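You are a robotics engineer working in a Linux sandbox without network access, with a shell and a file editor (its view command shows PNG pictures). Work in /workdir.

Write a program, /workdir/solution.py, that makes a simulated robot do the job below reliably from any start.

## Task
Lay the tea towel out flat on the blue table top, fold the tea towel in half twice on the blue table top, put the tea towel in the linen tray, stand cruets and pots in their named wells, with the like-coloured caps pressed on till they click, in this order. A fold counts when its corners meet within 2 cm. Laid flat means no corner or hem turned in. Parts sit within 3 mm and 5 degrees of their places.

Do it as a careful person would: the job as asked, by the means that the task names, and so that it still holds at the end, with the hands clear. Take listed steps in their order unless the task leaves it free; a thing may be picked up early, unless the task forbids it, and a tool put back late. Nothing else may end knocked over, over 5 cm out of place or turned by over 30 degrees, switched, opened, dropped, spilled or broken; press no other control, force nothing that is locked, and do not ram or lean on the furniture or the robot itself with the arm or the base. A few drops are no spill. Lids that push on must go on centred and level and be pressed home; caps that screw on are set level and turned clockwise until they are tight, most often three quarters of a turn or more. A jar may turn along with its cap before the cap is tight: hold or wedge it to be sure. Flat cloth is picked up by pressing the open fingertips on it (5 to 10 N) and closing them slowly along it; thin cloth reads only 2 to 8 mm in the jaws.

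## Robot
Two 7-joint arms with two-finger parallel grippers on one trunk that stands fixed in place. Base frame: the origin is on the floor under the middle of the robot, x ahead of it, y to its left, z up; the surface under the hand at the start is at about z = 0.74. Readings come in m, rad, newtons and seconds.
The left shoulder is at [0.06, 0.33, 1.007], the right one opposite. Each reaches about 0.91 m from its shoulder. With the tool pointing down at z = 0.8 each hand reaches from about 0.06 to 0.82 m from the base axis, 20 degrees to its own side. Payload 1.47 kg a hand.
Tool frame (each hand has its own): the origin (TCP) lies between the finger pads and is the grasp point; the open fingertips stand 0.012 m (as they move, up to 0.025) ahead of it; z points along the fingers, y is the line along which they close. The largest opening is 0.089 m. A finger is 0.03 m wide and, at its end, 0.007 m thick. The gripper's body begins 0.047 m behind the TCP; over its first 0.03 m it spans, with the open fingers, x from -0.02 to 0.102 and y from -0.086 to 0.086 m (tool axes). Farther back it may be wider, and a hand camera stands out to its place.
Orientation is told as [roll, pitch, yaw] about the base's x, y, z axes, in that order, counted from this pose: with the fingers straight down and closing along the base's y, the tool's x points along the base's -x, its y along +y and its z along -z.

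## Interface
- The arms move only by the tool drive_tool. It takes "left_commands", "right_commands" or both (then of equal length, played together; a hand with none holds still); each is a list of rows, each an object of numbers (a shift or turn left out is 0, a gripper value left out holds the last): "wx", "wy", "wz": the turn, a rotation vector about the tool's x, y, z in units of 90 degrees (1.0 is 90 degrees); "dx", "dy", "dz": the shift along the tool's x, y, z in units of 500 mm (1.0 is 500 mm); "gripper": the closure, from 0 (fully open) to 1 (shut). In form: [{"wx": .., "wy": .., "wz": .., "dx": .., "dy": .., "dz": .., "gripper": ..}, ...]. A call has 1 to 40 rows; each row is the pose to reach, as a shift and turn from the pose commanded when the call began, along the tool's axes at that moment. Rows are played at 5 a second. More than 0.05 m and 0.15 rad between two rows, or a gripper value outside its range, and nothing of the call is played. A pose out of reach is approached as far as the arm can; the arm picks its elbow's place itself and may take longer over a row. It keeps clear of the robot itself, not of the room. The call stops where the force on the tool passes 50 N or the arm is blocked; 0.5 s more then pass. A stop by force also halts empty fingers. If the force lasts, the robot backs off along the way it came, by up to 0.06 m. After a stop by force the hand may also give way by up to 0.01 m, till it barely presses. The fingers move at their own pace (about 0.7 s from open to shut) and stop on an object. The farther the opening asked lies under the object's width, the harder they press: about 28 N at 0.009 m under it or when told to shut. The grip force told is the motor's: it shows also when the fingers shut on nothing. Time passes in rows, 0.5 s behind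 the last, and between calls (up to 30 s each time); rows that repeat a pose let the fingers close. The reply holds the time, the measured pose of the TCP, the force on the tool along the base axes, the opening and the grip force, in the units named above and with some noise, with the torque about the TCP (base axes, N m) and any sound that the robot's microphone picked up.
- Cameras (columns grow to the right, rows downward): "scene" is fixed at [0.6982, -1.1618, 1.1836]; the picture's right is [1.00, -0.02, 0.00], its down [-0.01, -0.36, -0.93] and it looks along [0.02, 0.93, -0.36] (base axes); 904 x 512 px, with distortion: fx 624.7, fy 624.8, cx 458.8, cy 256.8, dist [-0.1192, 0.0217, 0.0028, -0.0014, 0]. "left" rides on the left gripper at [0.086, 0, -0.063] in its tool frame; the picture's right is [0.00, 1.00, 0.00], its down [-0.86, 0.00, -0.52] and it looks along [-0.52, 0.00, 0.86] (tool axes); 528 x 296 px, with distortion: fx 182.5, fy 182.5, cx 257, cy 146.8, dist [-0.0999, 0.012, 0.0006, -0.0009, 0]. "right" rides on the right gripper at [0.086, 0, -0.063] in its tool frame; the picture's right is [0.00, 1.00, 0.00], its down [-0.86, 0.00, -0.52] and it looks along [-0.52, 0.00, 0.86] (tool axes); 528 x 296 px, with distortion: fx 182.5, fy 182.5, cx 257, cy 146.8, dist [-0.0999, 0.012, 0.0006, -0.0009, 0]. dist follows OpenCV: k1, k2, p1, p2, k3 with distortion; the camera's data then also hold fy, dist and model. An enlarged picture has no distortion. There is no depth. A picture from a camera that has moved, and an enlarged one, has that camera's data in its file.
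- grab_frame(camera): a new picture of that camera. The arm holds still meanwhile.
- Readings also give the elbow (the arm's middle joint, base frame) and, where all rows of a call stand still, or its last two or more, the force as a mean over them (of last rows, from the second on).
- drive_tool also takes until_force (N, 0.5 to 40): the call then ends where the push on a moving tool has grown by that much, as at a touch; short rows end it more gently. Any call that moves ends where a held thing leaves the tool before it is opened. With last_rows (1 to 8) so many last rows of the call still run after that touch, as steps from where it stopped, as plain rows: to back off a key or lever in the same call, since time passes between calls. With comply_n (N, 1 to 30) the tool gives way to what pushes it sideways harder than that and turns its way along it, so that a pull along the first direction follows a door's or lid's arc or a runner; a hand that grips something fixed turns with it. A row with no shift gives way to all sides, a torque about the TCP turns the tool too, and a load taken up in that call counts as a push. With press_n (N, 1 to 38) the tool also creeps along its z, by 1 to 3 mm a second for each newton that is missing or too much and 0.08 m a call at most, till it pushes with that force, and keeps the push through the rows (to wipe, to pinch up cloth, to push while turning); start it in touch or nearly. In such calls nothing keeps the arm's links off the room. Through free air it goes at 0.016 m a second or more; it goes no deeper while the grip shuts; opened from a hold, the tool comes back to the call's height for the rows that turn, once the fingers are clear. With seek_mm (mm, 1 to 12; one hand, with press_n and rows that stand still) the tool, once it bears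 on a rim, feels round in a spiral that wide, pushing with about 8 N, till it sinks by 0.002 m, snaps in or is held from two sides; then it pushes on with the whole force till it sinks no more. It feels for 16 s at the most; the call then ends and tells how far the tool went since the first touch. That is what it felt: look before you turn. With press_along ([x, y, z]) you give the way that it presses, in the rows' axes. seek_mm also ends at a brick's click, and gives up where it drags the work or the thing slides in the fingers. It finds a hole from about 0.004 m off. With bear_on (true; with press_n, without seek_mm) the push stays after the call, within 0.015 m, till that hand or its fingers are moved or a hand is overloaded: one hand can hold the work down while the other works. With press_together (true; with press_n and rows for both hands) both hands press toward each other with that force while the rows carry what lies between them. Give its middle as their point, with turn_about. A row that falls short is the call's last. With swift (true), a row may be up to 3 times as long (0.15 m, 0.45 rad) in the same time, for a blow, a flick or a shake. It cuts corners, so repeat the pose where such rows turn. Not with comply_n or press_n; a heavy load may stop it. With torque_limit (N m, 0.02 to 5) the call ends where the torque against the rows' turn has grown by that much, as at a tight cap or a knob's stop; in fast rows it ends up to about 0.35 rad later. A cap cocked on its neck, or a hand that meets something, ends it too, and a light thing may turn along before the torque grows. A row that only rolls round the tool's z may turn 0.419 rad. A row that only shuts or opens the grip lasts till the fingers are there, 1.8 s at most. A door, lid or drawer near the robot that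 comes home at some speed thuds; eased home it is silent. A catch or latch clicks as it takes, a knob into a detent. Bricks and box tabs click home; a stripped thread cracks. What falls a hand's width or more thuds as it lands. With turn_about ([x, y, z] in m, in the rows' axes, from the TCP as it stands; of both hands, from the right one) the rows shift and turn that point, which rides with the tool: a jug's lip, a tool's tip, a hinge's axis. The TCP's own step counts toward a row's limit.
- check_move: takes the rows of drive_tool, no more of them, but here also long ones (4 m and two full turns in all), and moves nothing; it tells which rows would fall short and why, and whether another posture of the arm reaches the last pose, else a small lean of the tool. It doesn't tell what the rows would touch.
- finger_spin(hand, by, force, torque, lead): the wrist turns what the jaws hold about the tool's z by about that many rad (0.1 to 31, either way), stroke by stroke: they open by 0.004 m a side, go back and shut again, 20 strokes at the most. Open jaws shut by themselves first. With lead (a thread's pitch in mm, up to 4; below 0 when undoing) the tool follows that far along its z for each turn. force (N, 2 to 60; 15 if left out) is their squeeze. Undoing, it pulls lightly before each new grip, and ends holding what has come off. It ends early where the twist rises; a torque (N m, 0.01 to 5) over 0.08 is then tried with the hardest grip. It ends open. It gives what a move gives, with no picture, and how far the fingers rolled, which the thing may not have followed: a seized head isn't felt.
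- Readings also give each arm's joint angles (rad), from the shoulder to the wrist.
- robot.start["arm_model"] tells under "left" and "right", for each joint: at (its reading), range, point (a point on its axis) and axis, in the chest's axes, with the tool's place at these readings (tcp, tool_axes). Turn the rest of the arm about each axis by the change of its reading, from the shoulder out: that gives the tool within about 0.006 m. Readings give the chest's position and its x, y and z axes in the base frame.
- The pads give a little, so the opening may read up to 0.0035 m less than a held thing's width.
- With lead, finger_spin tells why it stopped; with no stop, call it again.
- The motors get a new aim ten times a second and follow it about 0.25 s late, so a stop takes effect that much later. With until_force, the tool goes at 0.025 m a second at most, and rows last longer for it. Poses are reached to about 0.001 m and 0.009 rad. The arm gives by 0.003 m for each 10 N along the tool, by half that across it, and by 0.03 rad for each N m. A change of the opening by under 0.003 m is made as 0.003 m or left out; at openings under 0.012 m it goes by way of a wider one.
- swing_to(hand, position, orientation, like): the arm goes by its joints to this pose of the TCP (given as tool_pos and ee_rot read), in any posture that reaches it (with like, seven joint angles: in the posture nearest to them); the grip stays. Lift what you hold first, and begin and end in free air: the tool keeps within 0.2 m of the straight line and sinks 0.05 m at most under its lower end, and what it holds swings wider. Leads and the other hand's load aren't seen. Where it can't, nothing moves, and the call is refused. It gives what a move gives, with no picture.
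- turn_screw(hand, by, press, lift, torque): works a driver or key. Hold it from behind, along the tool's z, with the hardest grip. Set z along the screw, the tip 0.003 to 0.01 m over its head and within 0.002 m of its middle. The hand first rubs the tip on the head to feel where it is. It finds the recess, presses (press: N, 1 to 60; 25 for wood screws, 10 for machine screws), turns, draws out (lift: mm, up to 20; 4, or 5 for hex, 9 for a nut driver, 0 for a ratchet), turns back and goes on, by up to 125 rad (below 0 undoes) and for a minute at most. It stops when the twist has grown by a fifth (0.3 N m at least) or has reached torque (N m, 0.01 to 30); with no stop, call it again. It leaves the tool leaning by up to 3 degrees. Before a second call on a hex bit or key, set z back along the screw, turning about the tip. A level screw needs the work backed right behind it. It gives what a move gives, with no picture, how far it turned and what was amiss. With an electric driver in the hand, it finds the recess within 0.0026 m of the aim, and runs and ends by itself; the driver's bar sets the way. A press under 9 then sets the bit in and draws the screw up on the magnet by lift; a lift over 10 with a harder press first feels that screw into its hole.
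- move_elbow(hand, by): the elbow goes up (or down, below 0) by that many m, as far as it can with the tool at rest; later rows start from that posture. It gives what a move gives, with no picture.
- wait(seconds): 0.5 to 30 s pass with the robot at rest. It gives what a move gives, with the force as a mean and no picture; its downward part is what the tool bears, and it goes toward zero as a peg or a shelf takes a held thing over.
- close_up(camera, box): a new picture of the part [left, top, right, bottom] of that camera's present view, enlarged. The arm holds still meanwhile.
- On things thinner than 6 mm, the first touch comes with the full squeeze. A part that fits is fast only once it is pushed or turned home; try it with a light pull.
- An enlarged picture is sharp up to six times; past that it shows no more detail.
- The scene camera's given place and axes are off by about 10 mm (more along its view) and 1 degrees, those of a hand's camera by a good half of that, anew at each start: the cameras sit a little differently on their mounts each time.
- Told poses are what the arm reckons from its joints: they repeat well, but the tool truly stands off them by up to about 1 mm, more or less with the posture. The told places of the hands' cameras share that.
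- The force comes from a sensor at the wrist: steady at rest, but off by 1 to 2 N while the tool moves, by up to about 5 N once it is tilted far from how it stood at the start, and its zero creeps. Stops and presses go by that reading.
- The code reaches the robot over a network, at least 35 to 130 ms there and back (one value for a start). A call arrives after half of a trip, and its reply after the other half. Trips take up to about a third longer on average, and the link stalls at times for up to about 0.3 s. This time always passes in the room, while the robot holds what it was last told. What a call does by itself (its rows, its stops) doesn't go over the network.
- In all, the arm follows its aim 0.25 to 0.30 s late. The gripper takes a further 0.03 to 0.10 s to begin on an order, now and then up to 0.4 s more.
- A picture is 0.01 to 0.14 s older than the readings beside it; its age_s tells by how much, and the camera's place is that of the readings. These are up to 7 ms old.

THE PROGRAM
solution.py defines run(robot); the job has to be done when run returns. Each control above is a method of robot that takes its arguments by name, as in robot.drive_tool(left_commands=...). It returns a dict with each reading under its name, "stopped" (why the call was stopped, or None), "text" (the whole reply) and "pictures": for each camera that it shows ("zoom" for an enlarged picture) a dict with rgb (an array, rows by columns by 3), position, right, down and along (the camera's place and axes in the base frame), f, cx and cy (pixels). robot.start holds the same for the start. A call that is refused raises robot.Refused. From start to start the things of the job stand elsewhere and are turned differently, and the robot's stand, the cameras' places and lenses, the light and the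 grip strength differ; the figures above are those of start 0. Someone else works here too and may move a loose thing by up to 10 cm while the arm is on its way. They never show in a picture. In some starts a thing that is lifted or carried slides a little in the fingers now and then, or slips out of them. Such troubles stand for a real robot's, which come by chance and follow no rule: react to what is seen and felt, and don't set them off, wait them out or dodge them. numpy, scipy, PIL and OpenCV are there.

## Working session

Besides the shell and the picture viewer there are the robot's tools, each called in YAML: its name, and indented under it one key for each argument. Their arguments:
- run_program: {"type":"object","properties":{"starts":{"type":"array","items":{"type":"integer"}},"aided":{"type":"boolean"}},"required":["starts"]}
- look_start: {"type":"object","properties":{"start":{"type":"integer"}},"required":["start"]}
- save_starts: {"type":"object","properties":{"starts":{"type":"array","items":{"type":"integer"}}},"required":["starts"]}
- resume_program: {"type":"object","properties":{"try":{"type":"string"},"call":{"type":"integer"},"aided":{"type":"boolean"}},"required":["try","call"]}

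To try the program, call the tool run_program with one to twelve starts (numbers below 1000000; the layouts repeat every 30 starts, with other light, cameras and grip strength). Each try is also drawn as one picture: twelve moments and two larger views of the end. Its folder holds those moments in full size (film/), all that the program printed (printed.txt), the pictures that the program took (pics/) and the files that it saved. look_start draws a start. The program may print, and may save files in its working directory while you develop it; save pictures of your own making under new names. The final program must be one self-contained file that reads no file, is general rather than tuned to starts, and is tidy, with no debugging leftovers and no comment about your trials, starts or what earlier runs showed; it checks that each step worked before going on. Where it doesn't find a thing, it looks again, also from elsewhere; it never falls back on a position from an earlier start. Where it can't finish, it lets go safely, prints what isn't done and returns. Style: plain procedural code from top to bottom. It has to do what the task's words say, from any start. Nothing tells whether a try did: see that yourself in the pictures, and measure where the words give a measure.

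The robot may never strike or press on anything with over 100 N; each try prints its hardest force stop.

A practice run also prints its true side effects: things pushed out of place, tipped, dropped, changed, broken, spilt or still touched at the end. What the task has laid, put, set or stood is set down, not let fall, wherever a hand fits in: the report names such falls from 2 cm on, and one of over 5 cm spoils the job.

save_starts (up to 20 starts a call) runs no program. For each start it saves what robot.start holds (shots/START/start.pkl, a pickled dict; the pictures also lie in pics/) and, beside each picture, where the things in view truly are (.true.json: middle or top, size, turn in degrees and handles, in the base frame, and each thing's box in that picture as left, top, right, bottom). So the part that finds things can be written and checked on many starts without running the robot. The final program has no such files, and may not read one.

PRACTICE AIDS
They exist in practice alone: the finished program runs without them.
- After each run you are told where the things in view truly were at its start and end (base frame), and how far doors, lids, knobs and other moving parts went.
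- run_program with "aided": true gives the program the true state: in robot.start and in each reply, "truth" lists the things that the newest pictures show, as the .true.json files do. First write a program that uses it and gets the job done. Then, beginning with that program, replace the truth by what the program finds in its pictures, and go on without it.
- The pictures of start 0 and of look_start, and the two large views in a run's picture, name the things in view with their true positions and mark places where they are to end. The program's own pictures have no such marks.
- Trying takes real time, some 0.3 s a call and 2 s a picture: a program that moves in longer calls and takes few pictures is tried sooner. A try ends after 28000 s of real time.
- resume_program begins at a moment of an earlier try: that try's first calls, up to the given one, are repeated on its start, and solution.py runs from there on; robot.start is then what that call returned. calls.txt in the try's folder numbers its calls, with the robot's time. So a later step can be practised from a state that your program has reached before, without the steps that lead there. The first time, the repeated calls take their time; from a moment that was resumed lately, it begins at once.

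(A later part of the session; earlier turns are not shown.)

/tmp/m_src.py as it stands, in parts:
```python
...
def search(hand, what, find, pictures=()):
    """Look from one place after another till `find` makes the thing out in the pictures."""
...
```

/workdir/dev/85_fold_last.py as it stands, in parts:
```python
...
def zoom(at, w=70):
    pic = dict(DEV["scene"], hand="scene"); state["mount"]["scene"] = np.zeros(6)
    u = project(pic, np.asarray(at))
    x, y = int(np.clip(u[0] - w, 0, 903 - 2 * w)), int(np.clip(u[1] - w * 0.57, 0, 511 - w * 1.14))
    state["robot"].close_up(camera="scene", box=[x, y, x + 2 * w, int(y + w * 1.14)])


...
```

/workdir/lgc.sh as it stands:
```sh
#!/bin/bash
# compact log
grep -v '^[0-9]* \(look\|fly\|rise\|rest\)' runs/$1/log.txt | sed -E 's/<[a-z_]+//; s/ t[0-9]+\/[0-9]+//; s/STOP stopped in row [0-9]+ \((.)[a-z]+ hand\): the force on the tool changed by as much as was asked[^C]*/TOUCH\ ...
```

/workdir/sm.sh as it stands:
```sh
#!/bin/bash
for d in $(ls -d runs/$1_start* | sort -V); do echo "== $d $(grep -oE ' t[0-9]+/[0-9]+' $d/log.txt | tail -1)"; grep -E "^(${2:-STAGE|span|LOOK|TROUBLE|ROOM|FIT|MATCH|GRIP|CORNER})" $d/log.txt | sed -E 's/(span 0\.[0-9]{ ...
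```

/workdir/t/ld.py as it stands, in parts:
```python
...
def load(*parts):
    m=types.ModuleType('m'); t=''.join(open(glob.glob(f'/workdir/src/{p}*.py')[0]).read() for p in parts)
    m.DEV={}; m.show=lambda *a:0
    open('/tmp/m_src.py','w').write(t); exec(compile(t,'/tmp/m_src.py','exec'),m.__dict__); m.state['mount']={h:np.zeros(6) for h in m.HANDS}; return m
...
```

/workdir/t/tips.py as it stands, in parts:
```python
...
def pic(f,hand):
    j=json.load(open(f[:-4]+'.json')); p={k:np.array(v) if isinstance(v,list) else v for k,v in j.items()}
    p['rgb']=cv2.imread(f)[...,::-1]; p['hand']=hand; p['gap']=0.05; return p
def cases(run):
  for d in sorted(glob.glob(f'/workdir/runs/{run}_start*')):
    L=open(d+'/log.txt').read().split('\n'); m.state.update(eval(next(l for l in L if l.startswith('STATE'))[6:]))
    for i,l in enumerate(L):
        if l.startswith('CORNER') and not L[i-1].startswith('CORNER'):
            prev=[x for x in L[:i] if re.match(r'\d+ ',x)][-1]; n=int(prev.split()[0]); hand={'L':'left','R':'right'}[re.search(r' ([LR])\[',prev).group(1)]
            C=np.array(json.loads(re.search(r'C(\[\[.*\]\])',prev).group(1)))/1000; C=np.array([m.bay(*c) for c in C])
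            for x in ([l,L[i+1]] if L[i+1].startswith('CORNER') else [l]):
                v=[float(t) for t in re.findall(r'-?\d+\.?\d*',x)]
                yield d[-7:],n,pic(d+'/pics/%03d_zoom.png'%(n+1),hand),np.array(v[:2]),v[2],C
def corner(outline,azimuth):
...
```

```bash
cd /workdir && ./sm.sh 036; ./lgc.sh 036_start8 230 | sed -n '/STAGE flatten/,$p' | head -150
```

```text
== runs/036_start1  t314/1403
STAGE flatten 90 0.048;CORNER [0.475 0.004] -106 63 [4.9 9.5];span 0.498;span 0.576;CORNER [0.6 0.212] 165 98 [4.6 2.6];CORNER [ 0.59 -0.023] -167 98 [0.7 3.7];span 0.547;TROUBLE the towel is not in view;LOOK [[-33,-22],[-23,-68],[253,33],[366,4]] 0.49;FIT [404 170.] [ 59 67 114 94.] [-94 -21.];STAGE flatten 90 0.048;CORNER [0.387 0.181] 130 82 [1.4 2.6];span 0.464;TROUBLE the left hand has lost the towel;LOOK [[76,-4],[89,68],[404,14],[111,-6]] 0.25;TROUBLE the towel does not lie square;TROUBLE late;
== runs/036_start2  t370/1564
STAGE flatten 45 0.04;CORNER [ 0.452 -0.109] -104 93 [15.2 6.1];span 0.515;CORNER [0.566 0.12 ] 162 98 [3.7 2.4];CORNER [ 0.597 -0.162] -134 139 [4.5 1.4];span 0.567;CORNER [0.541 0.163] 12 97 [1.9 4.3];span 0.226;LOOK [[450,-150],[450,155],[-21,154],[-21,-163]] 0.97;FIT [471 306.] [ 7 13 18 6.] [-14 2.];STAGE fold1;GRIP [0.0032,0.0032];LOOK [[20,-173],[9,145],[8,156],[4,-159]] 0.5;MATCH [[16,-14],[1,-11]] max 329;FIT [230 319.] [11 10 15 8.] [-13 6.];STAGE turn;LOOK [[322,-102],[3,-104],[-8,-105],[306,-117]] 0.49;MATCH [[16,15],[11,1]] max 330;FIT [323 228.] [ 8 10 11 14.] [-14 7.];STAGE fold2;GRIP [0.0032,0.0041];LOOK [[-7,-97],[10,-111],[30,-129],[19,-114]] 0.27;MATCH [[-26,17],[-20,18]] max 49;FIT [170 244.] [ 1 12 1 1.] [-11 11.];STAGE tray;GRIP 0.0048;MATCH [[26,48],[35,9]] max 64;
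== runs/036_start3  t392/1654
STAGE flatten 90 0.04;CORNER [ 0.426 -0.122] -137 109 [2.6 7.6];span 0.487;span 0.554;CORNER [0.552 0.098] 167 98 [4.5 1.9];CORNER [ 0.624 -0.149] -154 112 [ 1.1 10.8];TROUBLE no corner of the towel lies free;LOOK [[345,228],[145,115],[393,-159],[221,-115]] 0.42;FIT [161 410.] [123 139 192 111.] [-158 60.];STAGE flatten 90 0.04;CORNER [0.72 0.221] 88 106 [7.4 7.2];span 0.498;span 0.562;CORNER [0.579 0.119] 163 99 [3.8 2.1];CORNER [ 0.594 -0.091] -168 116 [ 1 12.2];span 0.522;TROUBLE the towel is not in view;LOOK [[246,-43],[387,-27],[-32,-7],[-24,82]] 0.47;FIT [397 167.] [ 65 61 93 125.] [-102 -20.];TROUBLE late;
== runs/036_start4  t538/2384
STAGE flatten 90 0.048;CORNER [ 0.448 -0.171] -110 64 [25.2 13.3];span 0.532;CORNER [0.504 0.129] 164 97 [3.2 2.3];CORNER [ 0.542 -0.116] -163 98 [1.6 4.7];span 0.509;CORNER [0.554 0.131] 9 100 [2.6 5.3];TROUBLE the towel's next corner does not lie free;LOOK [[275,-65],[359,13],[98,-130],[24,-200]] 0.31;FIT [411 107.] [124 97 91 137.] [-155 -23.];STAGE flatten 90 0.048;CORNER [0.459 0.031] 116 144 [1.7 5 ];span 0.386;span 0.580;CORNER [0.603 0.132] 162 96 [3.2 1.8];CORNER [ 0.549 -0.128] -146 138 [3.2 3.9];span 0.499;CORNER [0.563 0.133] 12 96 [2.3 3.1];span 0.237;LOOK [[-10,138],[2,-176],[464,-145],[437,140]] 0.98;FIT [469 308.] [10 9 21 34.] [-23 1.];STAGE fold1;GRIP [0.0043,0.0043];LOOK [[27,172],[7,-140],[26,-169],[25,122]] 0.5;MATCH [[2,50],[-19,29]] max 341;FIT [224 330.] [18 17 16 9.] [-21 15.];STAGE turn;LOOK [[-13,-90],[293,-119],[324,-102],[32,-96]] 0.49;MATCH [[-45,6],[-31,-17]] max 337;FIT [328 225.] [ 9 20 19 21.] [-21 12.];STAGE fold2;GRIP [0.0036,0.0043];LOOK [[0,-99],[40,-120],[2,-113],[20,-114]] 0.27;MATCH [[-20,15],[38,-7]] max 45;FIT [168 237.] [5 7 9 3.] [-6 7.];STAGE tray;GRIP 0.0071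;MATCH [[14,25],[-27,-41]] max 49;
== runs/036_start5  t314/1509
ROOM the vinegar cruet could not be picked up;STAGE flatten 45 0.04;CORNER [ 0.259 -0.118] -102 64 [17.2 11.1];span 0.446;span 0.481;span 0.488;span 0.480;span 0.476;TROUBLE the towel's opposite corners were not found;LOOK [[401,-3],[396,-35],[118,-45],[100,-96]] 0.23;FIT [369 67.] [134 118 156 115.] [-158 -35.];TROUBLE late;
== runs/036_start6  t361/1553
STAGE flatten 90 0.04;CORNER [ 0.346 -0.002] -113 58 [24.1 7 ];span 0.496;span 0.560;CORNER [0.512 0.21 ] 161 99 [3.6 1.4];CORNER [ 0.499 -0.068] -161 98 [1.5 4.5];span 0.522;CORNER [ 0.548 -0.05 ] -3 98 [5.6 0.9];TROUBLE the towel's next corner does not lie free;LOOK [[238,78],[26,204],[275,3],[379,-36]] 0.35;FIT [377 124.] [109 149 125 83.] [-110 -14.];STAGE flatten 90 0.04;CORNER [0.337 0.26 ] 122 76 [17.3 6.7];span 0.512;CORNER [0.455 0.181] 169 97 [3.5 2.6];CORNER [ 0.479 -0.027] -167 98 [1.5 4.3];span 0.558;CORNER [ 0.548 -0.086] -14 94 [4.7 2 ];TROUBLE the towel's next corner does not lie free;LOOK [[50,217],[229,96],[409,-23],[185,58]] 0.35;FIT [329 161.] [100 159 156 32.] [-115 -5.];TROUBLE late;
== runs/036_start7  t441/1932
STAGE flatten 90 0.048;CORNER [ 0.502 -0.071] -123 88 [8.3 5.4];span 0.468;span 0.517;CORNER [0.737 0.188] 126 117 [1.7 9.3];CORNER [ 0.635 -0.179] -144 96 [2.3 2.6];span 0.541;TROUBLE the towel is not in view;LOOK [[-48,34],[-35,13],[237,30],[367,-19]] 0.35;FIT [392 125.] [109 120 140 106.] [-117 -10.];STAGE flatten 90 0.048;CORNER [0.432 0.051] 133 88 [1.4 1.6];span 0.396;span 0.544;CORNER [0.609 0.159] 157 100 [2.9 4.5];CORNER [ 0.638 -0.122] -164 93 [1.3 3.5];span 0.533;TROUBLE the towel is not in view;LOOK [[-38,-42],[-35,-83],[388,-1],[241,7]] 0.31;FIT [419 91.] [ 88 76 145 131.] [-134 -25.];TROUBLE late;
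== runs/036_start8  t461/2089
STAGE flatten 45 0.04;CORNER [0.373 0.023] -116 55 [29.8 10.1];span 0.427;span 0.494;span 0.582;CORNER [0.474 0.181] 178 99 [5.6 1.8];CORNER [ 0.498 -0.02 ] -164 93 [1.4 3.4];span 0.562;CORNER [ 0.536 -0.041] -6 96 [4.3 1.3];span 0.226;LOOK [[-16,-164],[-22,152],[450,151],[455,-151]] 0.97;FIT [470 307.] [ 7 10 9 12.] [-12 1.];STAGE fold1;GRIP [0.0023,0.0023];LOOK [[5,-161],[4,155],[5,157],[7,-159]] 0.51;MATCH [[-2,-2],[-1,-2]] max 318;FIT [236 314.] [6 8 4 3.] [-6 1.];STAGE turn;LOOK [[345,-124],[29,-111],[27,-110],[343,-123]] 0.51;MATCH [[2,-1],[2,-1]] max 318;FIT [316 233.] [2 5 7 4.] [-6 2.];STAGE fold2;GRIP [0.0048,0.004];LOOK [[20,-126],[10,-120],[6,-122],[18,-123]] 0.25;MATCH [[2,-3],[4,2]] max 15;FIT [160 236.] [3 3 1 2.] [-5 3.];STAGE tray;GRIP 0.0105;MATCH [[19,-14],[10,1]] max 33;
== runs/036_start9  t362/1541
STAGE flatten 90 0.04;CORNER [ 0.471 -0.154] -117 60 [29.5 6.8];span 0.519;CORNER [0.554 0.005] 157 109 [9.1 1.6];CORNER [ 0.569 -0.235] -165 98 [1.6 3.3];span 0.514;TROUBLE the towel is not in view;LOOK [[-44,-17],[-21,-52],[179,28],[374,-19]] 0.46;FIT [387 160.] [ 63 88 140 127.] [-112 -18.];STAGE flatten 90 0.04;CORNER [ 0.386 -0.006] 130 82 [1.4 1.7];span 0.410;span 0.557;CORNER [0.575 0.018] 159 105 [10.3 2.1];CORNER [ 0.665 -0.253] -133 126 [3.6 2.3];TROUBLE no corner of the towel lies free;LOOK [[268,69],[173,104],[448,-133],[266,-121]] 0.37;FIT [178 349.] [134 146 140 138.] [-158 40.];TROUBLE late;
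== runs/036_start10  t404/1754
STAGE flatten 90 0.048;CORNER [ 0.555 -0.062] -78 70 [7.4 3.5];span 0.473;span 0.564;CORNER [0.635 0.097] 155 100 [4.3 2.4];CORNER [ 0.59 -0.179] -166 98 [1.4 4.2];TROUBLE the left hand has lost the towel;LOOK [[97,50],[110,-163],[235,88],[363,13]] 0.35;FIT [335 148.] [102 98 115 155.] [-125 -35.];STAGE flatten 90 0.048;CORNER [ 0.45 -0.018] 121 103 [ 6.3 12.4];span 0.426;span 0.564;CORNER [0.594 0.061] 163 98 [4.4 2.1];CORNER [ 0.614 -0.213] -144 133 [1.2 2 ];span 0.533;TROUBLE the towel is not in view;LOOK [[206,-48],[353,6],[-46,18],[-28,57]] 0.45;FIT [407 153.] [ 82 59 129 137.] [-118 -28.];TROUBLE late;
== runs/036_start11  t447/1952
STAGE flatten 45 0.04;CORNER [ 0.475 -0.102] -124 74 [8.6 4.9];span 0.438;span 0.506;span 0.557;CORNER [0.567 0.105] 165 98 [3.2 2 ];CORNER [ 0.605 -0.139] -147 96 [3.7 3.6];span 0.517;CORNER [0.536 0.123] 12 101 [1.7 6.3];TROUBLE the towel's next corner does not lie free;LOOK [[267,-5],[366,31],[148,-117],[46,-182]] 0.29;FIT [417 117.] [129 118 93 161.] [-139 -11.];STAGE flatten 45 0.04;CORNER [0.512 0.013] 119 163 [2.7 2.4];span 0.222;span 0.581;CORNER [0.594 0.101] 165 96 [2.7 2 ];CORNER [ 0.59 -0.157] -162 97 [2.4 3.5];span 0.525;TROUBLE the towel is not in view;LOOK [[-26,-36],[-41,100],[368,10],[234,6]] 0.36;FIT [410 121.] [ 83 73 159 142.] [-128 -28.];TROUBLE late;
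== runs/036_start12  t290/1006
STAGE flatten 90 0.04;CORNER [ 0.413 -0.121] -130 76 [14.2 18.6];TROUBLE the left hand has lost the towel;LOOK [[155,-80],[32,38],[390,57],[402,-49]] 0.29;FIT [395 109.] [115 136 129 105.] [-124 -28.];STAGE flatten 90 0.04;CORNER [ 0.391 -0.139] 121 114 [11.2 3.8];span 0.473;TROUBLE the left hand has lost the towel;LOOK [[195,15],[56,-30],[123,86],[380,0]] 0.35;FIT [386 120.] [109 126 132 154.] [-117 -29.];TROUBLE not flat;
STAGE flatten 45 0.04
CORNER [0.373 0.023] -116 55 [29.8 10.1]
90 pinch R[396,50,768] F[0,0,1] g50.4/0 C[[303,65,3],[212,95,1],[100,-90,1],[142,22,27]] o0.20
91 pinch R[398,50,769] F[1,-1,6] g4.4/9 C[[303,65,3],[212,95,1],[95,-89,6],[127,16,24]] o0.19
92 squeeze R[396,49,769] F[1,0,1] g3.6/28 C[[303,65,3],[212,95,1],[102,-88,6],[121,17,24]] o0.19
93 take_lowest_corner L[450,280,1174] F[0,0,0] g88.8/0 R[498,-96,1532] F[-1,1,0] g3.2/29 C[[256,-239,368],[146,-96,393],[212,-222,761],[221,-123,746]] o0.07
98 find_lowest_corner R[503,-98,1457] F[-1,1,0] g3.2/28 C[[247,-244,283],[170,-91,312],[209,-228,684],[221,-128,660]] o0.07
LOW [-0.031  0.043  0.002] true [ 0.037 -0.053 -0.498]
105 take_lowest_corner L[526,-100,1041] F[-1,-1,0] g88.8/0 C[[200,-218,279],[149,-177,306],[209,-228,684],[221,-128,659]] o0.07
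106 squeeze L[526,-100,1041] F[-1,-1,0] g3.6/1 C[[235,-270,288],[166,-173,303],[209,-228,684],[219,-130,658]] o0.07
107 set_gap L[526,-100,1041] F[-1,-1,0] g2.3/28 C[[237,-269,288],[167,-172,303],[209,-228,684],[219,-130,658]] o0.07
108 take_lowest_corner L[461,297,1217] F[0,0,0] g2.3/28 R[462,-96,1215] F[0,0,0] g3.2/28 C[[157,202,396],[142,176,375],[154,-237,450],[163,-119,434]] o0.20
109 pull_taut L[461,314,1216] F[0,-1,0] g2.3/28 R[462,-114,1215] F[0,1,0] g3.2/28 TOUCHl C[[158,219,395],[148,188,374],[157,-254,450],[144,-132,463]] o0.15
span 0.42792959078043047
110 hand_over L[500,99,1530] F[1,-2,-2] g2.3/28 R[517,-105,1246] F[0,0,0] g3.2/28 C[[238,-31,737],[203,-21,712],[215,-244,480],[204,-156,529]] o0.12
111 set_gap R[517,-105,1246] F[0,0,0] g88.4/0 C[[236,-30,736],[201,-19,714],[205,-58,344],[210,-66,368]] o0.08
112 take_lowest_corner L[500,100,1531] F[1,-1,-1] g2.3/28 R[449,-280,1175] F[0,-1,0] g88.4/0 C[[239,-29,739],[197,-15,715],[183,5,339],[193,-4,364]] o0.07
117 find_lowest_corner L[502,99,1483] F[1,-1,-1] g2.3/28 C[[235,-26,683],[197,-8,667],[161,18,293],[175,16,320]] o0.07
LOW [-0.015 -0.021 -0.004] true [-0.047  0.027 -0.488]
124 take_lowest_corner R[458,97,1045] F[-2,1,1] g88.4/0 C[[235,-26,683],[196,-8,667],[167,37,295],[180,34,322]] o0.07
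125 squeeze R[458,97,1045] F[-2,1,0] g4.0/0 C[[235,-26,683],[196,-8,666],[150,32,295],[172,28,321]] o0.07
126 set_gap R[458,97,1045] F[-2,1,0] g2.1/28 C[[235,-26,683],[196,-8,666],[147,32,295],[170,28,321]] o0.07
127 take_lowest_corner L[461,311,1214] F[0,0,0] g2.3/28 R[460,-111,1215] F[0,0,0] g2.1/28 C[[138,216,394],[143,199,372],[150,-217,439],[162,-202,422]] o0.28
128 pull_taut L[461,347,1215] F[0,-1,0] g2.3/27 R[460,-147,1216] F[0,1,0] g2.1/28 TOUCHl C[[151,255,394],[148,212,375],[149,-254,440],[151,-209,403]] o0.17
span 0.49450280451562556
129 hand_over L[520,132,1199] F[0,0,0] g2.3/28 R[499,-102,1530] F[-1,1,0] g2.1/28 C[[233,29,385],[218,-34,389],[219,-192,772],[243,-200,701]] o0.12
130 set_gap L[520,133,1198] F[0,0,0] g88.8/0 C[[208,-195,271],[235,-70,368],[219,-192,772],[94,-107,582]] o0.18
131 take_lowest_corner L[450,281,1175] F[0,0,0] g88.8/0 R[501,-100,1531] F[0,1,0] g2.1/28 C[[170,-212,271],[189,-214,356],[220,-190,772],[138,-219,562]] o0.08
LOW [-0.007  0.001  0.002] true [-0.019 -0.007 -0.51 ]
142 take_lowest_corner L[494,-96,1028] F[-1,-1,0] g88.8/0 C[[195,-213,272],[222,-198,355],[220,-190,772],[117,-232,568]] o0.09
143 squeeze L[494,-97,1028] F[0,-1,0] g4.4/0 C[[182,-209,273],[217,-205,357],[220,-190,772],[122,-230,566]] o0.09
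144 set_gap L[494,-97,1028] F[-1,-1,0] g2.1/28 C[[183,-209,274],[217,-206,357],[220,-190,772],[123,-227,565]] o0.08
145 take_lowest_corner L[461,342,1216] F[1,0,0] g2.1/28 R[460,-143,1215] F[0,0,0] g2.1/28 C[[150,256,463],[136,190,461],[149,-250,438],[130,-138,249]] o0.23
146 pull_taut L[462,391,1216] F[0,-2,0] g2.1/28 R[459,-191,1215] F[0,1,0] g2.1/28 TOUCHl C[[151,305,463],[146,52,276],[148,-296,438],[146,-114,276]] o0.15
span 0.5822068290948361
147 trail L[610,380,875] F[1,0,0] g2.1/28 E[212,374,1259] J[-23,22,20,105,-9,55,91] R[611,-177,876] F[0,0,0] g2.1/28 C[[299,294,122],[160,76,1],[300,-283,99],[181,-119,1]] o0.31
148 trail L[661,250,806] F[0,0,0] g2.1/28 R[661,-50,804] F[0,-1,0] g2.1/28 C[[350,165,53],[160,76,1],[350,-156,28],[183,-119,1]] o0.33
149 set_gap L[661,250,805] F[0,0,0] g50.0/0 R[660,-50,805] F[0,0,0] g50.0/0 C[[354,147,17],[160,76,1],[373,-156,34],[183,-119,1]] o0.34
CORNER [0.474 0.181] 178 99 [5.6 1.8]
CORNER [ 0.498 -0.02 ] -164 93 [1.4 3.4]
154 pinch R[530,-16,768] F[0,0,0] g39.9/0 C[[373,153,1],[160,76,1],[399,-143,1],[183,-119,1]] o0.37
155 pinch R[530,-16,766] F[0,0,5] g2.7/14 C[[373,153,1],[160,76,1],[399,-143,1],[197,-125,1]] o0.36
156 squeeze R[529,-16,767] F[0,-1,1] g2.7/14 C[[373,153,1],[160,76,1],[399,-143,1],[196,-125,1]] o0.36
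157 take_lowest_corner L[449,280,1175] F[1,0,0] g50.0/0 R[501,-101,1530] F[-1,1,0] g2.7/15 C[[184,-197,376],[223,-180,288],[254,-186,524],[219,-200,756]] o0.11
LOW [ 0.     0.014 -0.009] true [ 0.006  0.016 -0.491]
168 take_lowest_corner L[525,-60,1036] F[-1,-1,0] g88.8/0 C[[175,-204,379],[217,-183,290],[256,-181,525],[219,-200,757]] o0.11
169 squeeze L[525,-60,1036] F[-1,-1,0] g3.2/0 C[[176,-204,379],[214,-182,289],[257,-178,525],[219,-200,757]] o0.11
170 set_gap L[525,-60,1036] F[-1,-1,0] g2.1/28 C[[177,-201,378],[214,-182,289],[256,-178,525],[219,-200,757]] o0.11
171 take_lowest_corner L[461,337,1216] F[0,0,0] g2.1/28 R[461,-137,1215] F[0,0,0] g2.7/14 C[[148,139,230],[150,243,454],[142,-150,204],[144,-257,435]] o0.23
172 pull_taut L[460,382,1216] F[0,-2,0] g2.1/28 R[460,-181,1215] F[0,2,0] g2.7/14 TOUCHr C[[142,117,268],[149,288,453],[156,-131,248],[144,-301,434]] o0.18
span 0.5628253701643297
173 trail L[371,368,874] F[0,0,0] g2.1/28 R[369,-168,876] F[1,0,0] g2.7/14 C[[170,109,2],[60,274,112],[227,-125,1],[67,-289,96]] o0.39
174 take_short_side L[350,261,805] F[1,0,0] g2.1/28 C[[159,100,1],[40,167,43],[230,-139,1],[68,-289,96]] o0.41
175 set_gap L[351,260,805] F[0,0,0] g50.0/0 C[[159,100,2],[56,199,13],[230,-139,1],[68,-289,96]] o0.42
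CORNER [ 0.536 -0.041] -6 96 [4.3 1.3]
180 pinch L[506,-42,768] F[0,0,0] g39.9/0 C[[159,100,2],[61,199,1],[230,-139,1],[68,-289,96]] o0.43
181 pinch L[507,-43,766] F[0,0,6] g3.2/4 C[[159,100,2],[61,199,1],[218,-151,1],[68,-289,96]] o0.43
182 squeeze L[506,-43,766] F[0,0,1] g2.7/28 C[[159,100,2],[61,199,1],[218,-151,1],[68,-289,96]] o0.43
183 trail L[412,203,1285] F[1,0,0] g2.7/28 R[408,-7,1284] F[0,0,0] g2.7/14 C[[102,-120,97],[100,163,110],[120,111,508],[126,-105,506]] o0.14
184 pull_taut L[411,213,1286] F[1,-2,0] g2.7/28 R[408,-17,1284] F[0,2,0] g2.7/14 TOUCHl C[[71,-135,96],[88,171,109],[119,120,509],[126,-113,507]] o0.12
span 0.22654166301541098
185 trail L[226,210,1125] F[1,0,0] g2.7/28 R[226,-11,1124] F[0,0,0] g2.7/14 C[[-113,-146,-59],[-128,159,-53],[-66,117,348],[-62,-113,343]] o0.11
187 trail L[740,211,782] F[0,0,0] g2.7/28 R[738,-16,784] F[0,0,0] g2.7/14 C[[-16,-164,2],[-22,152,1],[450,116,5],[457,-120,10]] o0.94
188 open_ahead L[765,211,782] F[1,0,0] g50.0/0 R[762,-16,784] F[0,0,0] g49.6/0 C[[-16,-164,2],[-22,152,1],[450,151,3],[455,-151,1]] o0.97
LOOK [[-16, -164], [-22, 152], [450, 151], [455, -151]] 0.97
FIT [470. 307.] [ 7. 10.  9. 12.] [-12.   1.]
STAGE fold1
195 pinch L[527,223,767] F[1,0,0] g80.0/0 R[532,-24,768] F[0,0,0] g79.6/0 C[[-16,-164,2],[-22,152,1],[450,151,3],[455,-151,1]] o0.97
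196 pinch L[529,222,766] F[-1,0,9] g2.7/4 R[534,-23,766] F[0,0,7] g2.7/4 C[[19,-162,2],[16,155,1],[421,158,1],[426,-152,1]] o0.86
197 squeeze L[529,223,766] F[2,0,4] g2.3/27 R[533,-24,766] F[1,0,3] g2.3/28 C[[19,-162,2],[16,155,1],[421,158,1],[426,-152,1]] o0.86
GRIP [0.0023, 0.0023]
198 trail L[467,219,1012] F[1,0,0] g2.3/28 R[473,-23,1011] F[0,0,0] g2.3/28 C[[154,-162,41],[156,153,40],[160,149,40],[157,-155,40]] o0.06
199 trail L[239,220,934] F[1,0,0] g2.3/28 R[237,-22,933] F[0,0,0] g2.3/28 C[[-90,-158,-38],[-69,156,-36],[-68,159,-38],[-77,-152,-39]] o0.07
201 trail L[520,221,776] F[1,0,0] g2.3/28 R[520,-23,778] F[0,0,0] g2.3/28 C[[5,-161,4],[4,155,3],[5,157,2],[7,-159,1]] o0.46
202 open_ahead L[570,220,776] F[1,0,0] g59.6/0 R[569,-23,778] F[0,0,0] g59.6/0 C[[5,-161,4],[4,155,3],[5,157,2],[7,-159,1]] o0.51
LOOK [[5, -161], [4, 155], [5, 157], [7, -159]] 0.51
MATCH [[-2, -2], [-1, -2]] max 318
FIT [236. 314.] [6. 8. 4. 3.] [-6.  1.]
STAGE turn
209 turn_left L[505,210,772] F[1,0,0] g0.0/22 R[357,-13,772] F[1,0,0] g0.0/23 C[[5,-161,4],[4,155,3],[5,157,2],[7,-159,1]] o0.51
210 turn_left L[390,174,766] F[1,1,2] g0.0/22 R[610,24,766] F[0,-1,4] g0.0/23 C[[346,-124,4],[29,-111,3],[27,-110,2],[344,-122,1]] o0.51
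LOOK [[345, -124], [29, -111], [27, -110], [343, -123]] 0.51
MATCH [[2, -1], [2, -1]] max 318
FIT [316. 233.] [2. 5. 7. 4.] [-6.  2.]
STAGE fold2
219 pinch L[501,180,768] F[1,0,0] g79.6/0 R[495,16,768] F[0,0,0] g80.0/0 C[[345,-124,4],[29,-111,3],[27,-110,2],[343,-123,1]] o0.51
220 pinch L[505,179,767] F[2,0,11] g5.3/17 R[498,19,767] F[0,0,10] g4.4/12 C[[308,-127,4],[67,-115,3],[62,-114,2],[308,-125,1]] o0.40
221 squeeze L[504,179,766] F[3,0,6] g4.8/28 R[497,18,767] F[2,1,5] g4.0/28 C[[308,-127,3],[67,-115,3],[62,-114,2],[308,-125,1]] o0.40
GRIP [0.0048, 0.004]
222 trail L[460,180,930] F[1,0,0] g4.4/28 R[455,19,930] F[1,0,0] g4.0/28 C[[156,-119,41],[134,-116,44],[134,-119,39],[153,-118,41]] o0.06
223 trail L[239,177,854] F[1,0,0] g4.4/28 R[235,22,853] F[0,0,0] g4.0/28 C[[-67,-118,-36],[-90,-113,-33],[-90,-117,-37],[-70,-116,-36]] o0.06
225 trail L[440,179,777] F[1,0,0] g4.4/28 R[440,20,779] F[0,0,2] g4.0/28 C[[22,-126,1],[10,-120,6],[7,-122,5],[19,-123,2]] o0.21
226 open_ahead L[489,179,777] F[1,0,0] g60.1/0 R[490,20,778] F[0,0,0] g60.1/0 C[[20,-126,1],[10,-120,6],[6,-122,5],[18,-123,2]] o0.26
LOOK [[20, -126], [10, -120], [6, -122], [18, -123]] 0.25
MATCH [[2, -3], [4, 2]] max 15
FIT [160. 236.] [3. 3. 1. 2.] [-5.  3.]
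STAGE tray
234 pinch L[392,173,767] F[1,0,0] g69.9/0 C[[20,-126,1],[10,-120,6],[6,-122,5],[18,-123,2]] o0.25
235 pinch L[396,172,768] F[1,3,13] g10.7/26 C[[22,-109,1],[12,-93,6],[8,-102,5],[19,-106,2]] o0.22
236 squeeze L[394,172,768] F[2,1,6] g10.5/25 C[[22,-110,1],[12,-94,6],[8,-102,5],[19,-107,2]] o0.21
GRIP 0.0105
237 put_in_tray L[361,420,958] F[1,0,0] g5.3/27 E[-55,383,1276] J[14,-34,-27,146,-16,67,-89] C[[55,364,6],[37,391,28],[36,390,13],[42,381,10]] o0.06
239 put_in_tray L[521,427,790] F[1,0,0] g5.3/28 C[[55,365,6],[44,392,9],[34,391,7],[36,379,6]] o0.21
240 open_ahead L[546,428,790] F[1,0,0] g49.6/0 C[[55,365,6],[44,392,9],[34,391,7],[36,379,6]] o0.23
MATCH [[19, -14], [10, 1]] max 33
```

```bash
cd /workdir && ls runs/036_start1/pics | head -80 | tr '\n' ' '; sed -n 45,60p runs/036_start1/calls.txt | cut -c1-150; grep -n -B3 CORNER runs/036_start1/log.txt | cut -c1-150 | head -20; cat t/ld.py; cat build.py; cat t/kin.py
```

```text
000_left.json 000_left.png 000_right.json 000_right.png 000_scene.json 000_scene.png 005_left.json 005_left.png 006_right.json 006_right.png 008_left.json 008_left.png 009_right.json 009_right.png 012_zoom.json 012_zoom.png 013_zoom.json 013_zoom.png 015_zoom.json 015_zoom.png 016_zoom.json 016_zoom.png 017_zoom.json 017_zoom.png 018_zoom.json 018_zoom.png 020_zoom.json 020_zoom.png 021_zoom.json 021_zoom.png 022_zoom.json 022_zoom.png 023_zoom.json 023_zoom.png 024_zoom.json 024_zoom.png 025_zoom.json 025_zoom.png 028_zoom.json 028_zoom.png 029_zoom.json 029_zoom.png 030_zoom.json 030_zoom.png 031_zoom.json 031_zoom.png 032_zoom.json 032_zoom.png 033_zoom.json 033_zoom.png 038_zoom.json 038_zoom.png 039_zoom.json 039_zoom.png 040_zoom.json 040_zoom.png 043_zoom.json 043_zoom.png 044_zoom.json 044_zoom.png 045_zoom.json 045_zoom.png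 047_zoom.json 047_zoom.png 048_zoom.json 048_zoom.png 049_zoom.json 049_zoom.png 055_left.json 055_left.png 059_zoom.json 059_zoom.png 061_zoom.json 061_zoom.png 071_left.json 071_left.png 073_left.json 073_left.png 076_left.json 076_left.png 45 46.0 s swing_to
46 49.8 s drive_tool
47 49.9 s grab_frame
48 51.6 s swing_to
49 55.5 s drive_tool
50 55.5 s close_up
51 57.3 s drive_tool
52 57.3 s close_up
53 60.4 s drive_tool
54 61.8 s drive_tool
55 65.2 s drive_tool
56 71.4 s drive_tool
57 78.2 s drive_tool
58 81.0 s drive_tool
59 81.0 s grab_frame
60 83.0 s drive_tool
20-49 fly<see_towel t56/110 R[559,52,1104] F[0,0,0] g88.8/0
21-STAGE flatten 90 0.048
22-51 fly<see_towel t57/114 R[555,55,994] F[0,0,0] g88.8/0 C[[334,2,2],[250,45,1],[83,-81,36],[168,6,40]] o0.18
23:CORNER [0.475 0.004] -106 63 [4.9 9.5]
--
58-93 set_gap<let_go t135/530 L[756,241,805] F[-1,0,0] g50.0/0 R[752,-62,804] F[0,0,0] g49.6/0 C[[362,126,20],[189,118,1],[377,-142,11],[179,-111,4]] 
59-94 rise<let_go t136/538 L[752,241,963] F[0,0,-1] g50.0/0 R[750,-62,963] F[0,0,-1] g49.6/0 C[[368,123,1],[189,118,1],[372,-146,4],[179,-111,4]] o0.3
60-95 fly<see_towel t140/543 R[494,89,1035] F[0,0,0] g49.6/0 C[[368,123,1],[189,118,1],[372,-146,4],[179,-111,4]] o0.30
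61:CORNER [0.6   0.212] 165 98 [4.6 2.6]
62:CORNER [ 0.59  -0.023] -167 98 [0.7 3.7]
--
95-FIT [404. 170.] [ 59.  67. 114.  94.] [-94. -21.]
96-STAGE flatten 90 0.048
97-133 fly<see_towel t224/907 L[514,93,994] F[-1,0,0] g88.8/0 C[[-33,-22,-19],[-23,-68,-104],[253,33,1],[366,4,21]] o0.49
98:CORNER [0.387 0.181] 130 82 [1.4 2.6]
# load the sources as a module without touching solution.py
import glob,types,pickle,sys,numpy as np
sys.path.insert(0,'/workdir')
from lay import truth
def load(*parts):
    m=types.ModuleType('m'); t=''.join(open(glob.glob(f'/workdir/src/{p}*.py')[0]).read() for p in parts)
    m.DEV={}; m.show=lambda *a:0
    open('/tmp/m_src.py','w').write(t); exec(compile(t,'/tmp/m_src.py','exec'),m.__dict__); m.state['mount']={h:np.zeros(6) for h in m.HANDS}; return m
SETS=[('009',s) for s in (0,3,4,5,7,8,10,12,17,24,26,29)]+[('011',s) for s in range(12)]
def shots(r,s): return [dict({'gap':.089},**p) for p in pickle.load(open(f'/workdir/runs/{r}_start{s}/shots.pkl','rb'))]
def mounts():
    return pickle.load(open('/workdir/t/mounts.pkl','rb'))
np.set_printoptions(precision=1,suppress=True,linewidth=200)
import sys,re
# usage: build.py [final] parts...
a=sys.argv[1:]; final=a[0]=='final'
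if final: a=a[1:]
import glob
t=''.join(open(glob.glob(f'/workdir/src/{p}*.py')[0]).read() for p in a)
if final: t=''.join(l for l in t.splitlines(True) if not l.rstrip().endswith('#dev'))
compile(t,'solution.py','exec'); open('/workdir/solution.py','w').write(t); print(len(t.splitlines()),'lines')
# kinematic dry run of the cloth pipeline: DLS arm, stubbed vision
import sys; sys.path.insert(0,'/workdir/t')
import os; os.environ['OMP_NUM_THREADS']='1'; os.environ['OPENBLAS_NUM_THREADS']='1'
from ld import *
import ik as IK, inspect, time
from scipy.spatial.transform import Rotation as R
M=IK.M; D=np.diag([-1.,1,-1])
PRE={h:(np.array(M[h]['point'],float),np.array(M[h]['axis'],float)/np.linalg.norm(M[h]['axis'],axis=1,keepdims=True),np.array(M[h]['tcp']),np.array(M[h]['tool_axes']).T,np.array(M[h]['at']),np.array(M[h]['range'])) for h in ('left','right')}
def fkj(h,q):
    P0,A0,p,T,at,_=PRE[h]; rs=R.from_rotvec(A0*(q-at)[:,None]).as_matrix(); Q=np.eye(3); t=np.zeros(3); P=np.zeros((7,3)); A=np.zeros((7,3))
    for i in range(7):
        P[i]=Q@P0[i]+t; A[i]=Q@A0[i]; t=t+Q@(P0[i]-rs[i]@P0[i]); Q=Q@rs[i]
    p=Q@p+t
    return p+[0,0,1.007],Q@T,np.vstack([np.cross(A,p-P).T,A.T]),P+[0,0,1.007]
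def solve(h,q,t,n=4):
    rg=PRE[h][5]
    for it in range(n):
        p,T,J,_=fkj(h,q); e=np.r_[t[0]-p,R.from_matrix(t[1]@T.T).as_rotvec()]
        if np.abs(e).max()<2e-4: break
        dq=J.T@np.linalg.solve(J@J.T+1e-4*np.eye(6),e); q=np.clip(q+dq*min(1,0.3/np.abs(dq).max()),rg[:,0],rg[:,1])
    p,T,J,P=fkj(h,q)
    return q,np.linalg.norm(t[0]-p),R.from_matrix(t[1]@T.T).magnitude(),P
class Fake:
    class Refused(Exception): pass
    def __init__(s,m):
        s.m=m; s.r=dict(t=0,stopped=None); s.q={}; s.notes={}
        for h in m.HANDS:
            s.r[h+'_finger_gap']=.089; s.r[h+'_grip_force']=20
            s.swing_to(h,m.REST[h],R.from_matrix(m.attitude(0,5)@D).as_euler('xyz'),[0,-.3,0,1.9,0,1.3,0])
    def P(s,h): return np.array(s.r[h+'_tool_pos']),R.from_euler('xyz',s.r[h+'_ee_rot']).as_matrix()@D
    def put(s,h,p,T): s.r[h+'_tool_pos']=list(p); s.r[h+'_ee_rot']=list(R.from_matrix(T@D).as_euler('xyz'))
    def swing_to(s,hand,position,orientation,like):
        s.r[hand+'_tool_pos']=position; s.r[hand+'_ee_rot']=orientation; s.q[hand]=solve(hand,np.array(like,float),s.P(hand),60)[0]; s.r['t']+=2; return dict(s.r)
    def wait(s,seconds): return dict(s.r)
    def note(s,what,v):
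        who=[f.function+(':%d'%f.lineno if f.function in s.lines else '') for f in inspect.stack(0)[2:10] if f.function not in ('call','play','travel','carry','trail','<module>','go')][:2]
        k=what+' '+'<'.join(who); s.notes[k]=max(s.notes.get(k,-9e9),round(v))
    lines=()
    def drive_tool(s,**k):
        m=s.m; hs=[h for h in m.HANDS if h+'_commands' in k]; o={h:s.P(h) for h in hs}
        n=len(k[hs[0]+'_commands']); assert 1<=n<=40 and all(len(k[h+'_commands'])==n for h in hs)
        for i in range(n):
            for h in hs:
                w=k[h+'_commands'][i]; p0,R0=o[h]; p,T=s.P(h)
                q=p0+R0@[w.get(a,0)*.5 for a in('dx','dy','dz')]; Q=R0@R.from_rotvec([w.get(a,0)*np.pi/2 for a in('wx','wy','wz')]).as_matrix()
                assert np.linalg.norm(q-p)<=.05 and R.from_matrix(T.T@Q).magnitude()<=.15,(np.linalg.norm(q-p),R.from_matrix(T.T@Q).magnitude())
                if 'gripper' in w: s.r[h+'_finger_gap']=max(.002,.089*(1-w['gripper']))
                s.put(h,q,Q); s.q[h],e,a,P=solve(h,s.q[h],(q,Q),8)
                if e>.004 or a>.04: s.note(h[0]+' short'+str([j+1 for j in range(7) if min(abs(s.q[h][j]-PRE[h][5][j]))<.01]),e*1000+a*100)
                if s.q[h][5]<0: s.note(h[0]+' J6neg',-np.degrees(s.q[h][5]))
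                if h=='left' and P[3][1]>m.state['table'][1][1]-.09: s.note('elbow-wall',1000*(P[3][1]-m.state['table'][1][1]+.09))
            pts={h:s.P(h)[0]+m.hand_points(s.r[h+'_finger_gap'])@s.P(h)[1].T for h in m.HANDS}
            d=np.linalg.norm(pts['left'][:,None]-pts['right'],axis=-1).min()
            if d<.02: s.note('hands',20-1000*d)
            for h in hs:
                b=pts[h][-37:]
                low=b[m.on_table(b,-.01)][:,2].min(initial=9)-.74
                if low<.008: s.note(h[0]+' body-table',8-1000*low)
                for kind,size,hh in (('tray',m.TRAY_SIZE,.05),('stand',m.STAND_SIZE,.024)):
                    c=m.clear_of(pts[h],m.state[kind],size); g=np.maximum(c if kind=='stand' else np.abs(c+.006)-.006,pts[h][:,2]-.74-hh).min()
                    if g<.004: s.note(h[0]+' '+kind,4-1000*g)
        s.r['t']+=.5+.2*n
        return dict(s.r)
def setup(s,parts=(10,20,30,35,40,45,50)):
    m=load(*parts); S=m.state; m.print=lambda *a:0; m.peek=lambda *a:0; th=truth(s)
    top=np.array(th.get('blue table top_top',{'top':[.68,.05]})['top'][:2]); S['table']=(top-[.345,.545],top+[.345,.545])
    for k,name in (('tray','linen tray_top'),('stand','wooden cruet stand')):
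        t=th[name]; S[k]=(np.array(t.get('top',t.get('centre'))[:2]),m.wrap(t['yaw'],180))
    S['things']={name:np.array(th[name.replace(' cap',' cruet cap')]['centre'][:2]) for name in m.SHAPE}; S['heap']=[]
    m.plan_bay(); f=Fake(m); S.update(robot=f,reading=dict(f.r)); return m,S,f,th
def poly(c): return np.concatenate([np.linspace(a,b,150,endpoint=False) for a,b in zip(c,np.roll(c,-1,0))])
if __name__=='__main__':
  for s in map(int,sys.argv[2:]):
    m,S,f,th=setup(s); m.DEV.update(turn=int(sys.argv[1]),gap=.04,truth=[dict(name='tea towel',own_corners=np.zeros((4,3)),lies_open=0)],n=0); S['blue']=0
    m.towel=lambda:m.DEV['truth'][0]; m.enlargement=lambda *a:{}; m.snapshot=lambda *a:{}
    heap=poly(np.array(th['tea towel']['corners'])[:,:2]); B=lambda L:poly(np.array([m.bay(*p)[:2] for p in L]))
    W=lambda x,k:B([(x,.111),(x+k*.074,0),(x,-.111),(x+k*.15,-.211),(x+k*.15,.211)])
    rect=lambda a,b,w:B([(a,w/2),(a,-w/2),(b,-w/2),(b,w/2)])
    Q=[heap,W(.14,1),W(m.along_bay(.56),-1),rect(.02,.497,.317),rect(.02,.258,.317),None,rect(.02,.18,.238)]
    m.towel_outline=lambda *a:Q.pop(0)
    m.lowest_point=lambda P,p: m.tip_of('left' if p[1]>0 else 'right')+[0.03,0.02,-0.53]
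    pt=m.pull_taut; m.pull_taut=lambda l:pt(l-.055)
    try:
        m.spread_towel('right',heap)
        o=m.look_down_on(m.bay(.24,0),.33); m.fold(*m.place_of(m.quad_of(o)),8)
        o=m.look_down_on(m.bay(.14,0),.26); c=m.turn_left(m.place_of(m.quad_of(o))[0]); Q[0]=poly(m.rectangle(c,(.317,.238),S['bay'][1]))
        o=m.look_down_on(c,.26); m.fold(*m.place_of(m.quad_of(o)),10)
        o=m.look_down_on(m.bay(.1,0),.22); m.put_in_tray(*m.place_of(m.quad_of(o)))
    except m.Trouble as e: print('TROUBLE',e)
    print(s,np.round(S['bay'][0]*100),S['bay'][1],'front %.2f'%S['table'][0][0],'t%.0f'%f.r['t'],f.notes,flush=True)
```

```bash
cd /workdir && python3 - <<'E'
s=open('t/tips.py').read()
s=s.replace("yield d[-7:],n,pic(d+'/pics/%03d_zoom.png'%(n+1),hand),","P=np.array(json.loads(re.search(r' [LR](\\[[^\\]]*\\])',prev).group(1)))/1000; fs=[f for f in sorted(glob.glob(d+'/pics/*zoom.json')) if int(f[-13:-10])>n]; f=min(fs,key=lambda f:(abs(np.linalg.norm(json.load(open(f))['position']-P)-.1066)>.0015,f))\n                yield d[-7:],n,pic(f[:-5]+'.png',hand),")
open('t/tips.py','w').write(s)
E
python3 t/tips.py
```

```text
_start1 51 ang 48 blunt 20.7 res 6.8 true [-27. -21.] z36
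_start1 95 ang 93 blunt 3.0 res 2.5 true [-0.  2.] z1
_start1 95 ang 91 blunt 2.6 res 2.9 true [-0.  1.] z4
_start1 133 ang 81 blunt 1.6 res 2.8 true [ 11. 111.] z-19
start10 87 ang 69 blunt 3.4 res 10.5 true [-7.  1.] z7
start10 131 ang 96 blunt 1.5 res 2.8 true [ 1. -1.] z1
start10 131 ang 93 blunt 1.1 res 14.7 true [ 3. -1.] z1
start10 148 ang 60 blunt 0.6 res 4.8 true [61. 94.] z1
start10 193 ang 90 blunt 3.6 res 3.7 true [-1. -0.] z5
start10 193 ang 135 blunt 0.8 res 3.0 true [-14. -41.] z1
start11 75 ang 63 blunt 10.7 res 8.0 true [-22.  -2.] z5
start11 139 ang 89 blunt 5.1 res 2.9 true [-2.  3.] z1
start11 139 ang 85 blunt 8.2 res 2.9 true [-4. -4.] z1
start11 151 ang 92 blunt 3.7 res 3.5 true [-1.  3.] z1
start11 163 ang 161 blunt 2.3 res 3.4 true [-38. 144.] z1
start11 208 ang 93 blunt 2.7 res 2.1 true [1. 4.] z1
start11 208 ang 91 blunt 3.4 res 2.9 true [0. 1.] z1
start12 99 ang 71 blunt 7.6 res 14.0 true [-11.   7.] z1
start12 131 ang 108 blunt 8.4 res 10.9 true [-12.  -5.] z1
_start2 63 ang 97 blunt 3.1 res 19.0 true [-16.  15.] z1
_start2 89 ang 92 blunt 4.5 res 3.1 true [1. 4.] z1
_start2 89 ang 142 blunt 0.6 res 3.4 true [-20. -34.] z3
_start2 115 ang 91 blunt 1.8 res 3.3 true [-2.  1.] z1
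_start3 87 ang 102 blunt 3.9 res 3.3 true [-61.  14.] z4
_start3 132 ang 90 blunt 4.6 res 3.4 true [-2.  1.] z1
_start3 132 ang 102 blunt 8.3 res 7.9 true [-10.  -8.] z1
_start3 141 ang 93 blunt 7.2 res 6.2 true [-16.  17.] z1
_start3 185 ang 92 blunt 3.2 res 3.1 true [-2.  0.] z1
_start3 185 ang 102 blunt 7.2 res 8.1 true [-13.  -5.] z1
_start4 51 ang 81 blunt 5.8 res 15.3 true [-16.   1.] z9
_start4 77 ang 92 blunt 3.1 res 3.2 true [-0.  3.] z1
_start4 77 ang 91 blunt 2.8 res 2.9 true [2. 3.] z6
_start4 103 ang 91 blunt 4.9 res 3.5 true [0. 2.] z1
_start4 115 ang 141 blunt 1.4 res 2.4 true [  7. 166.] z2
_start4 160 ang 111 blunt 8.4 res 16.1 true [-4. 21.] z26
_start4 160 ang 134 blunt 2.2 res 4.5 true [ 12. -25.] z26
_start4 186 ang 91 blunt 2.7 res 1.7 true [-2.  5.] z1
_start5 91 ang 74 blunt 7.0 res 14.8 true [-17.   1.] z5
_start6 75 ang 54 blunt 16.0 res 11.7 true [-18.  -8.] z7
_start6 119 ang 93 blunt 3.7 res 2.8 true [0. 2.] z1
_start6 119 ang 89 blunt 4.8 res 3.2 true [-2.  2.] z2
_start6 131 ang 90 blunt 3.5 res 1.6 true [2. 0.] z3
_start6 143 ang 64 blunt 13.9 res 16.0 true [-11.   4.] z1
_start6 170 ang 91 blunt 3.3 res 3.6 true [3. 2.] z1
_start6 170 ang 94 blunt 3.1 res 2.4 true [ 1. -1.] z7
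_start6 182 ang 88 blunt 4.0 res 2.5 true [3. 0.] z6
_start7 87 ang 81 blunt 9.9 res 7.9 true [-17. -15.] z37
_start7 132 ang 103 blunt 6.6 res 3.7 true [-28.   9.] z8
_start7 132 ang 93 blunt 1.8 res 2.6 true [4. 4.] z1
_start7 170 ang 78 blunt 0.6 res 20.9 true [33. 17.] z-17
_start7 215 ang 95 blunt 4.3 res 3.7 true [2. 5.] z1
_start7 215 ang 91 blunt 1.6 res 2.2 true [5. 4.] z1
_start8 87 ang 33 blunt 60.2 res 21.6 true [-53. -45.] z6
_start8 151 ang 89 blunt 4.9 res 2.1 true [-2.  1.] z1
_start8 151 ang 90 blunt 2.0 res 2.2 true [2. 0.] z1
_start8 177 ang 91 blunt 1.5 res 1.7 true [-1.  1.] z1
_start9 87 ang 38 blunt 47.2 res 24.3 true [-51. -34.] z3
_start9 113 ang 100 blunt 6.8 res 6.1 true [-13.  10.] z1
_start9 113 ang 92 blunt 3.4 res 2.9 true [0. 1.] z1
_start9 151 ang 67 blunt 6.2 res 10.8 true [ 18. 114.] z-40
_start9 196 ang 102 blunt 6.4 res 6.9 true [-12.   8.] z1
_start9 196 ang 118 blunt 2.4 res 3.1 true [ -5. -38.] z1
```

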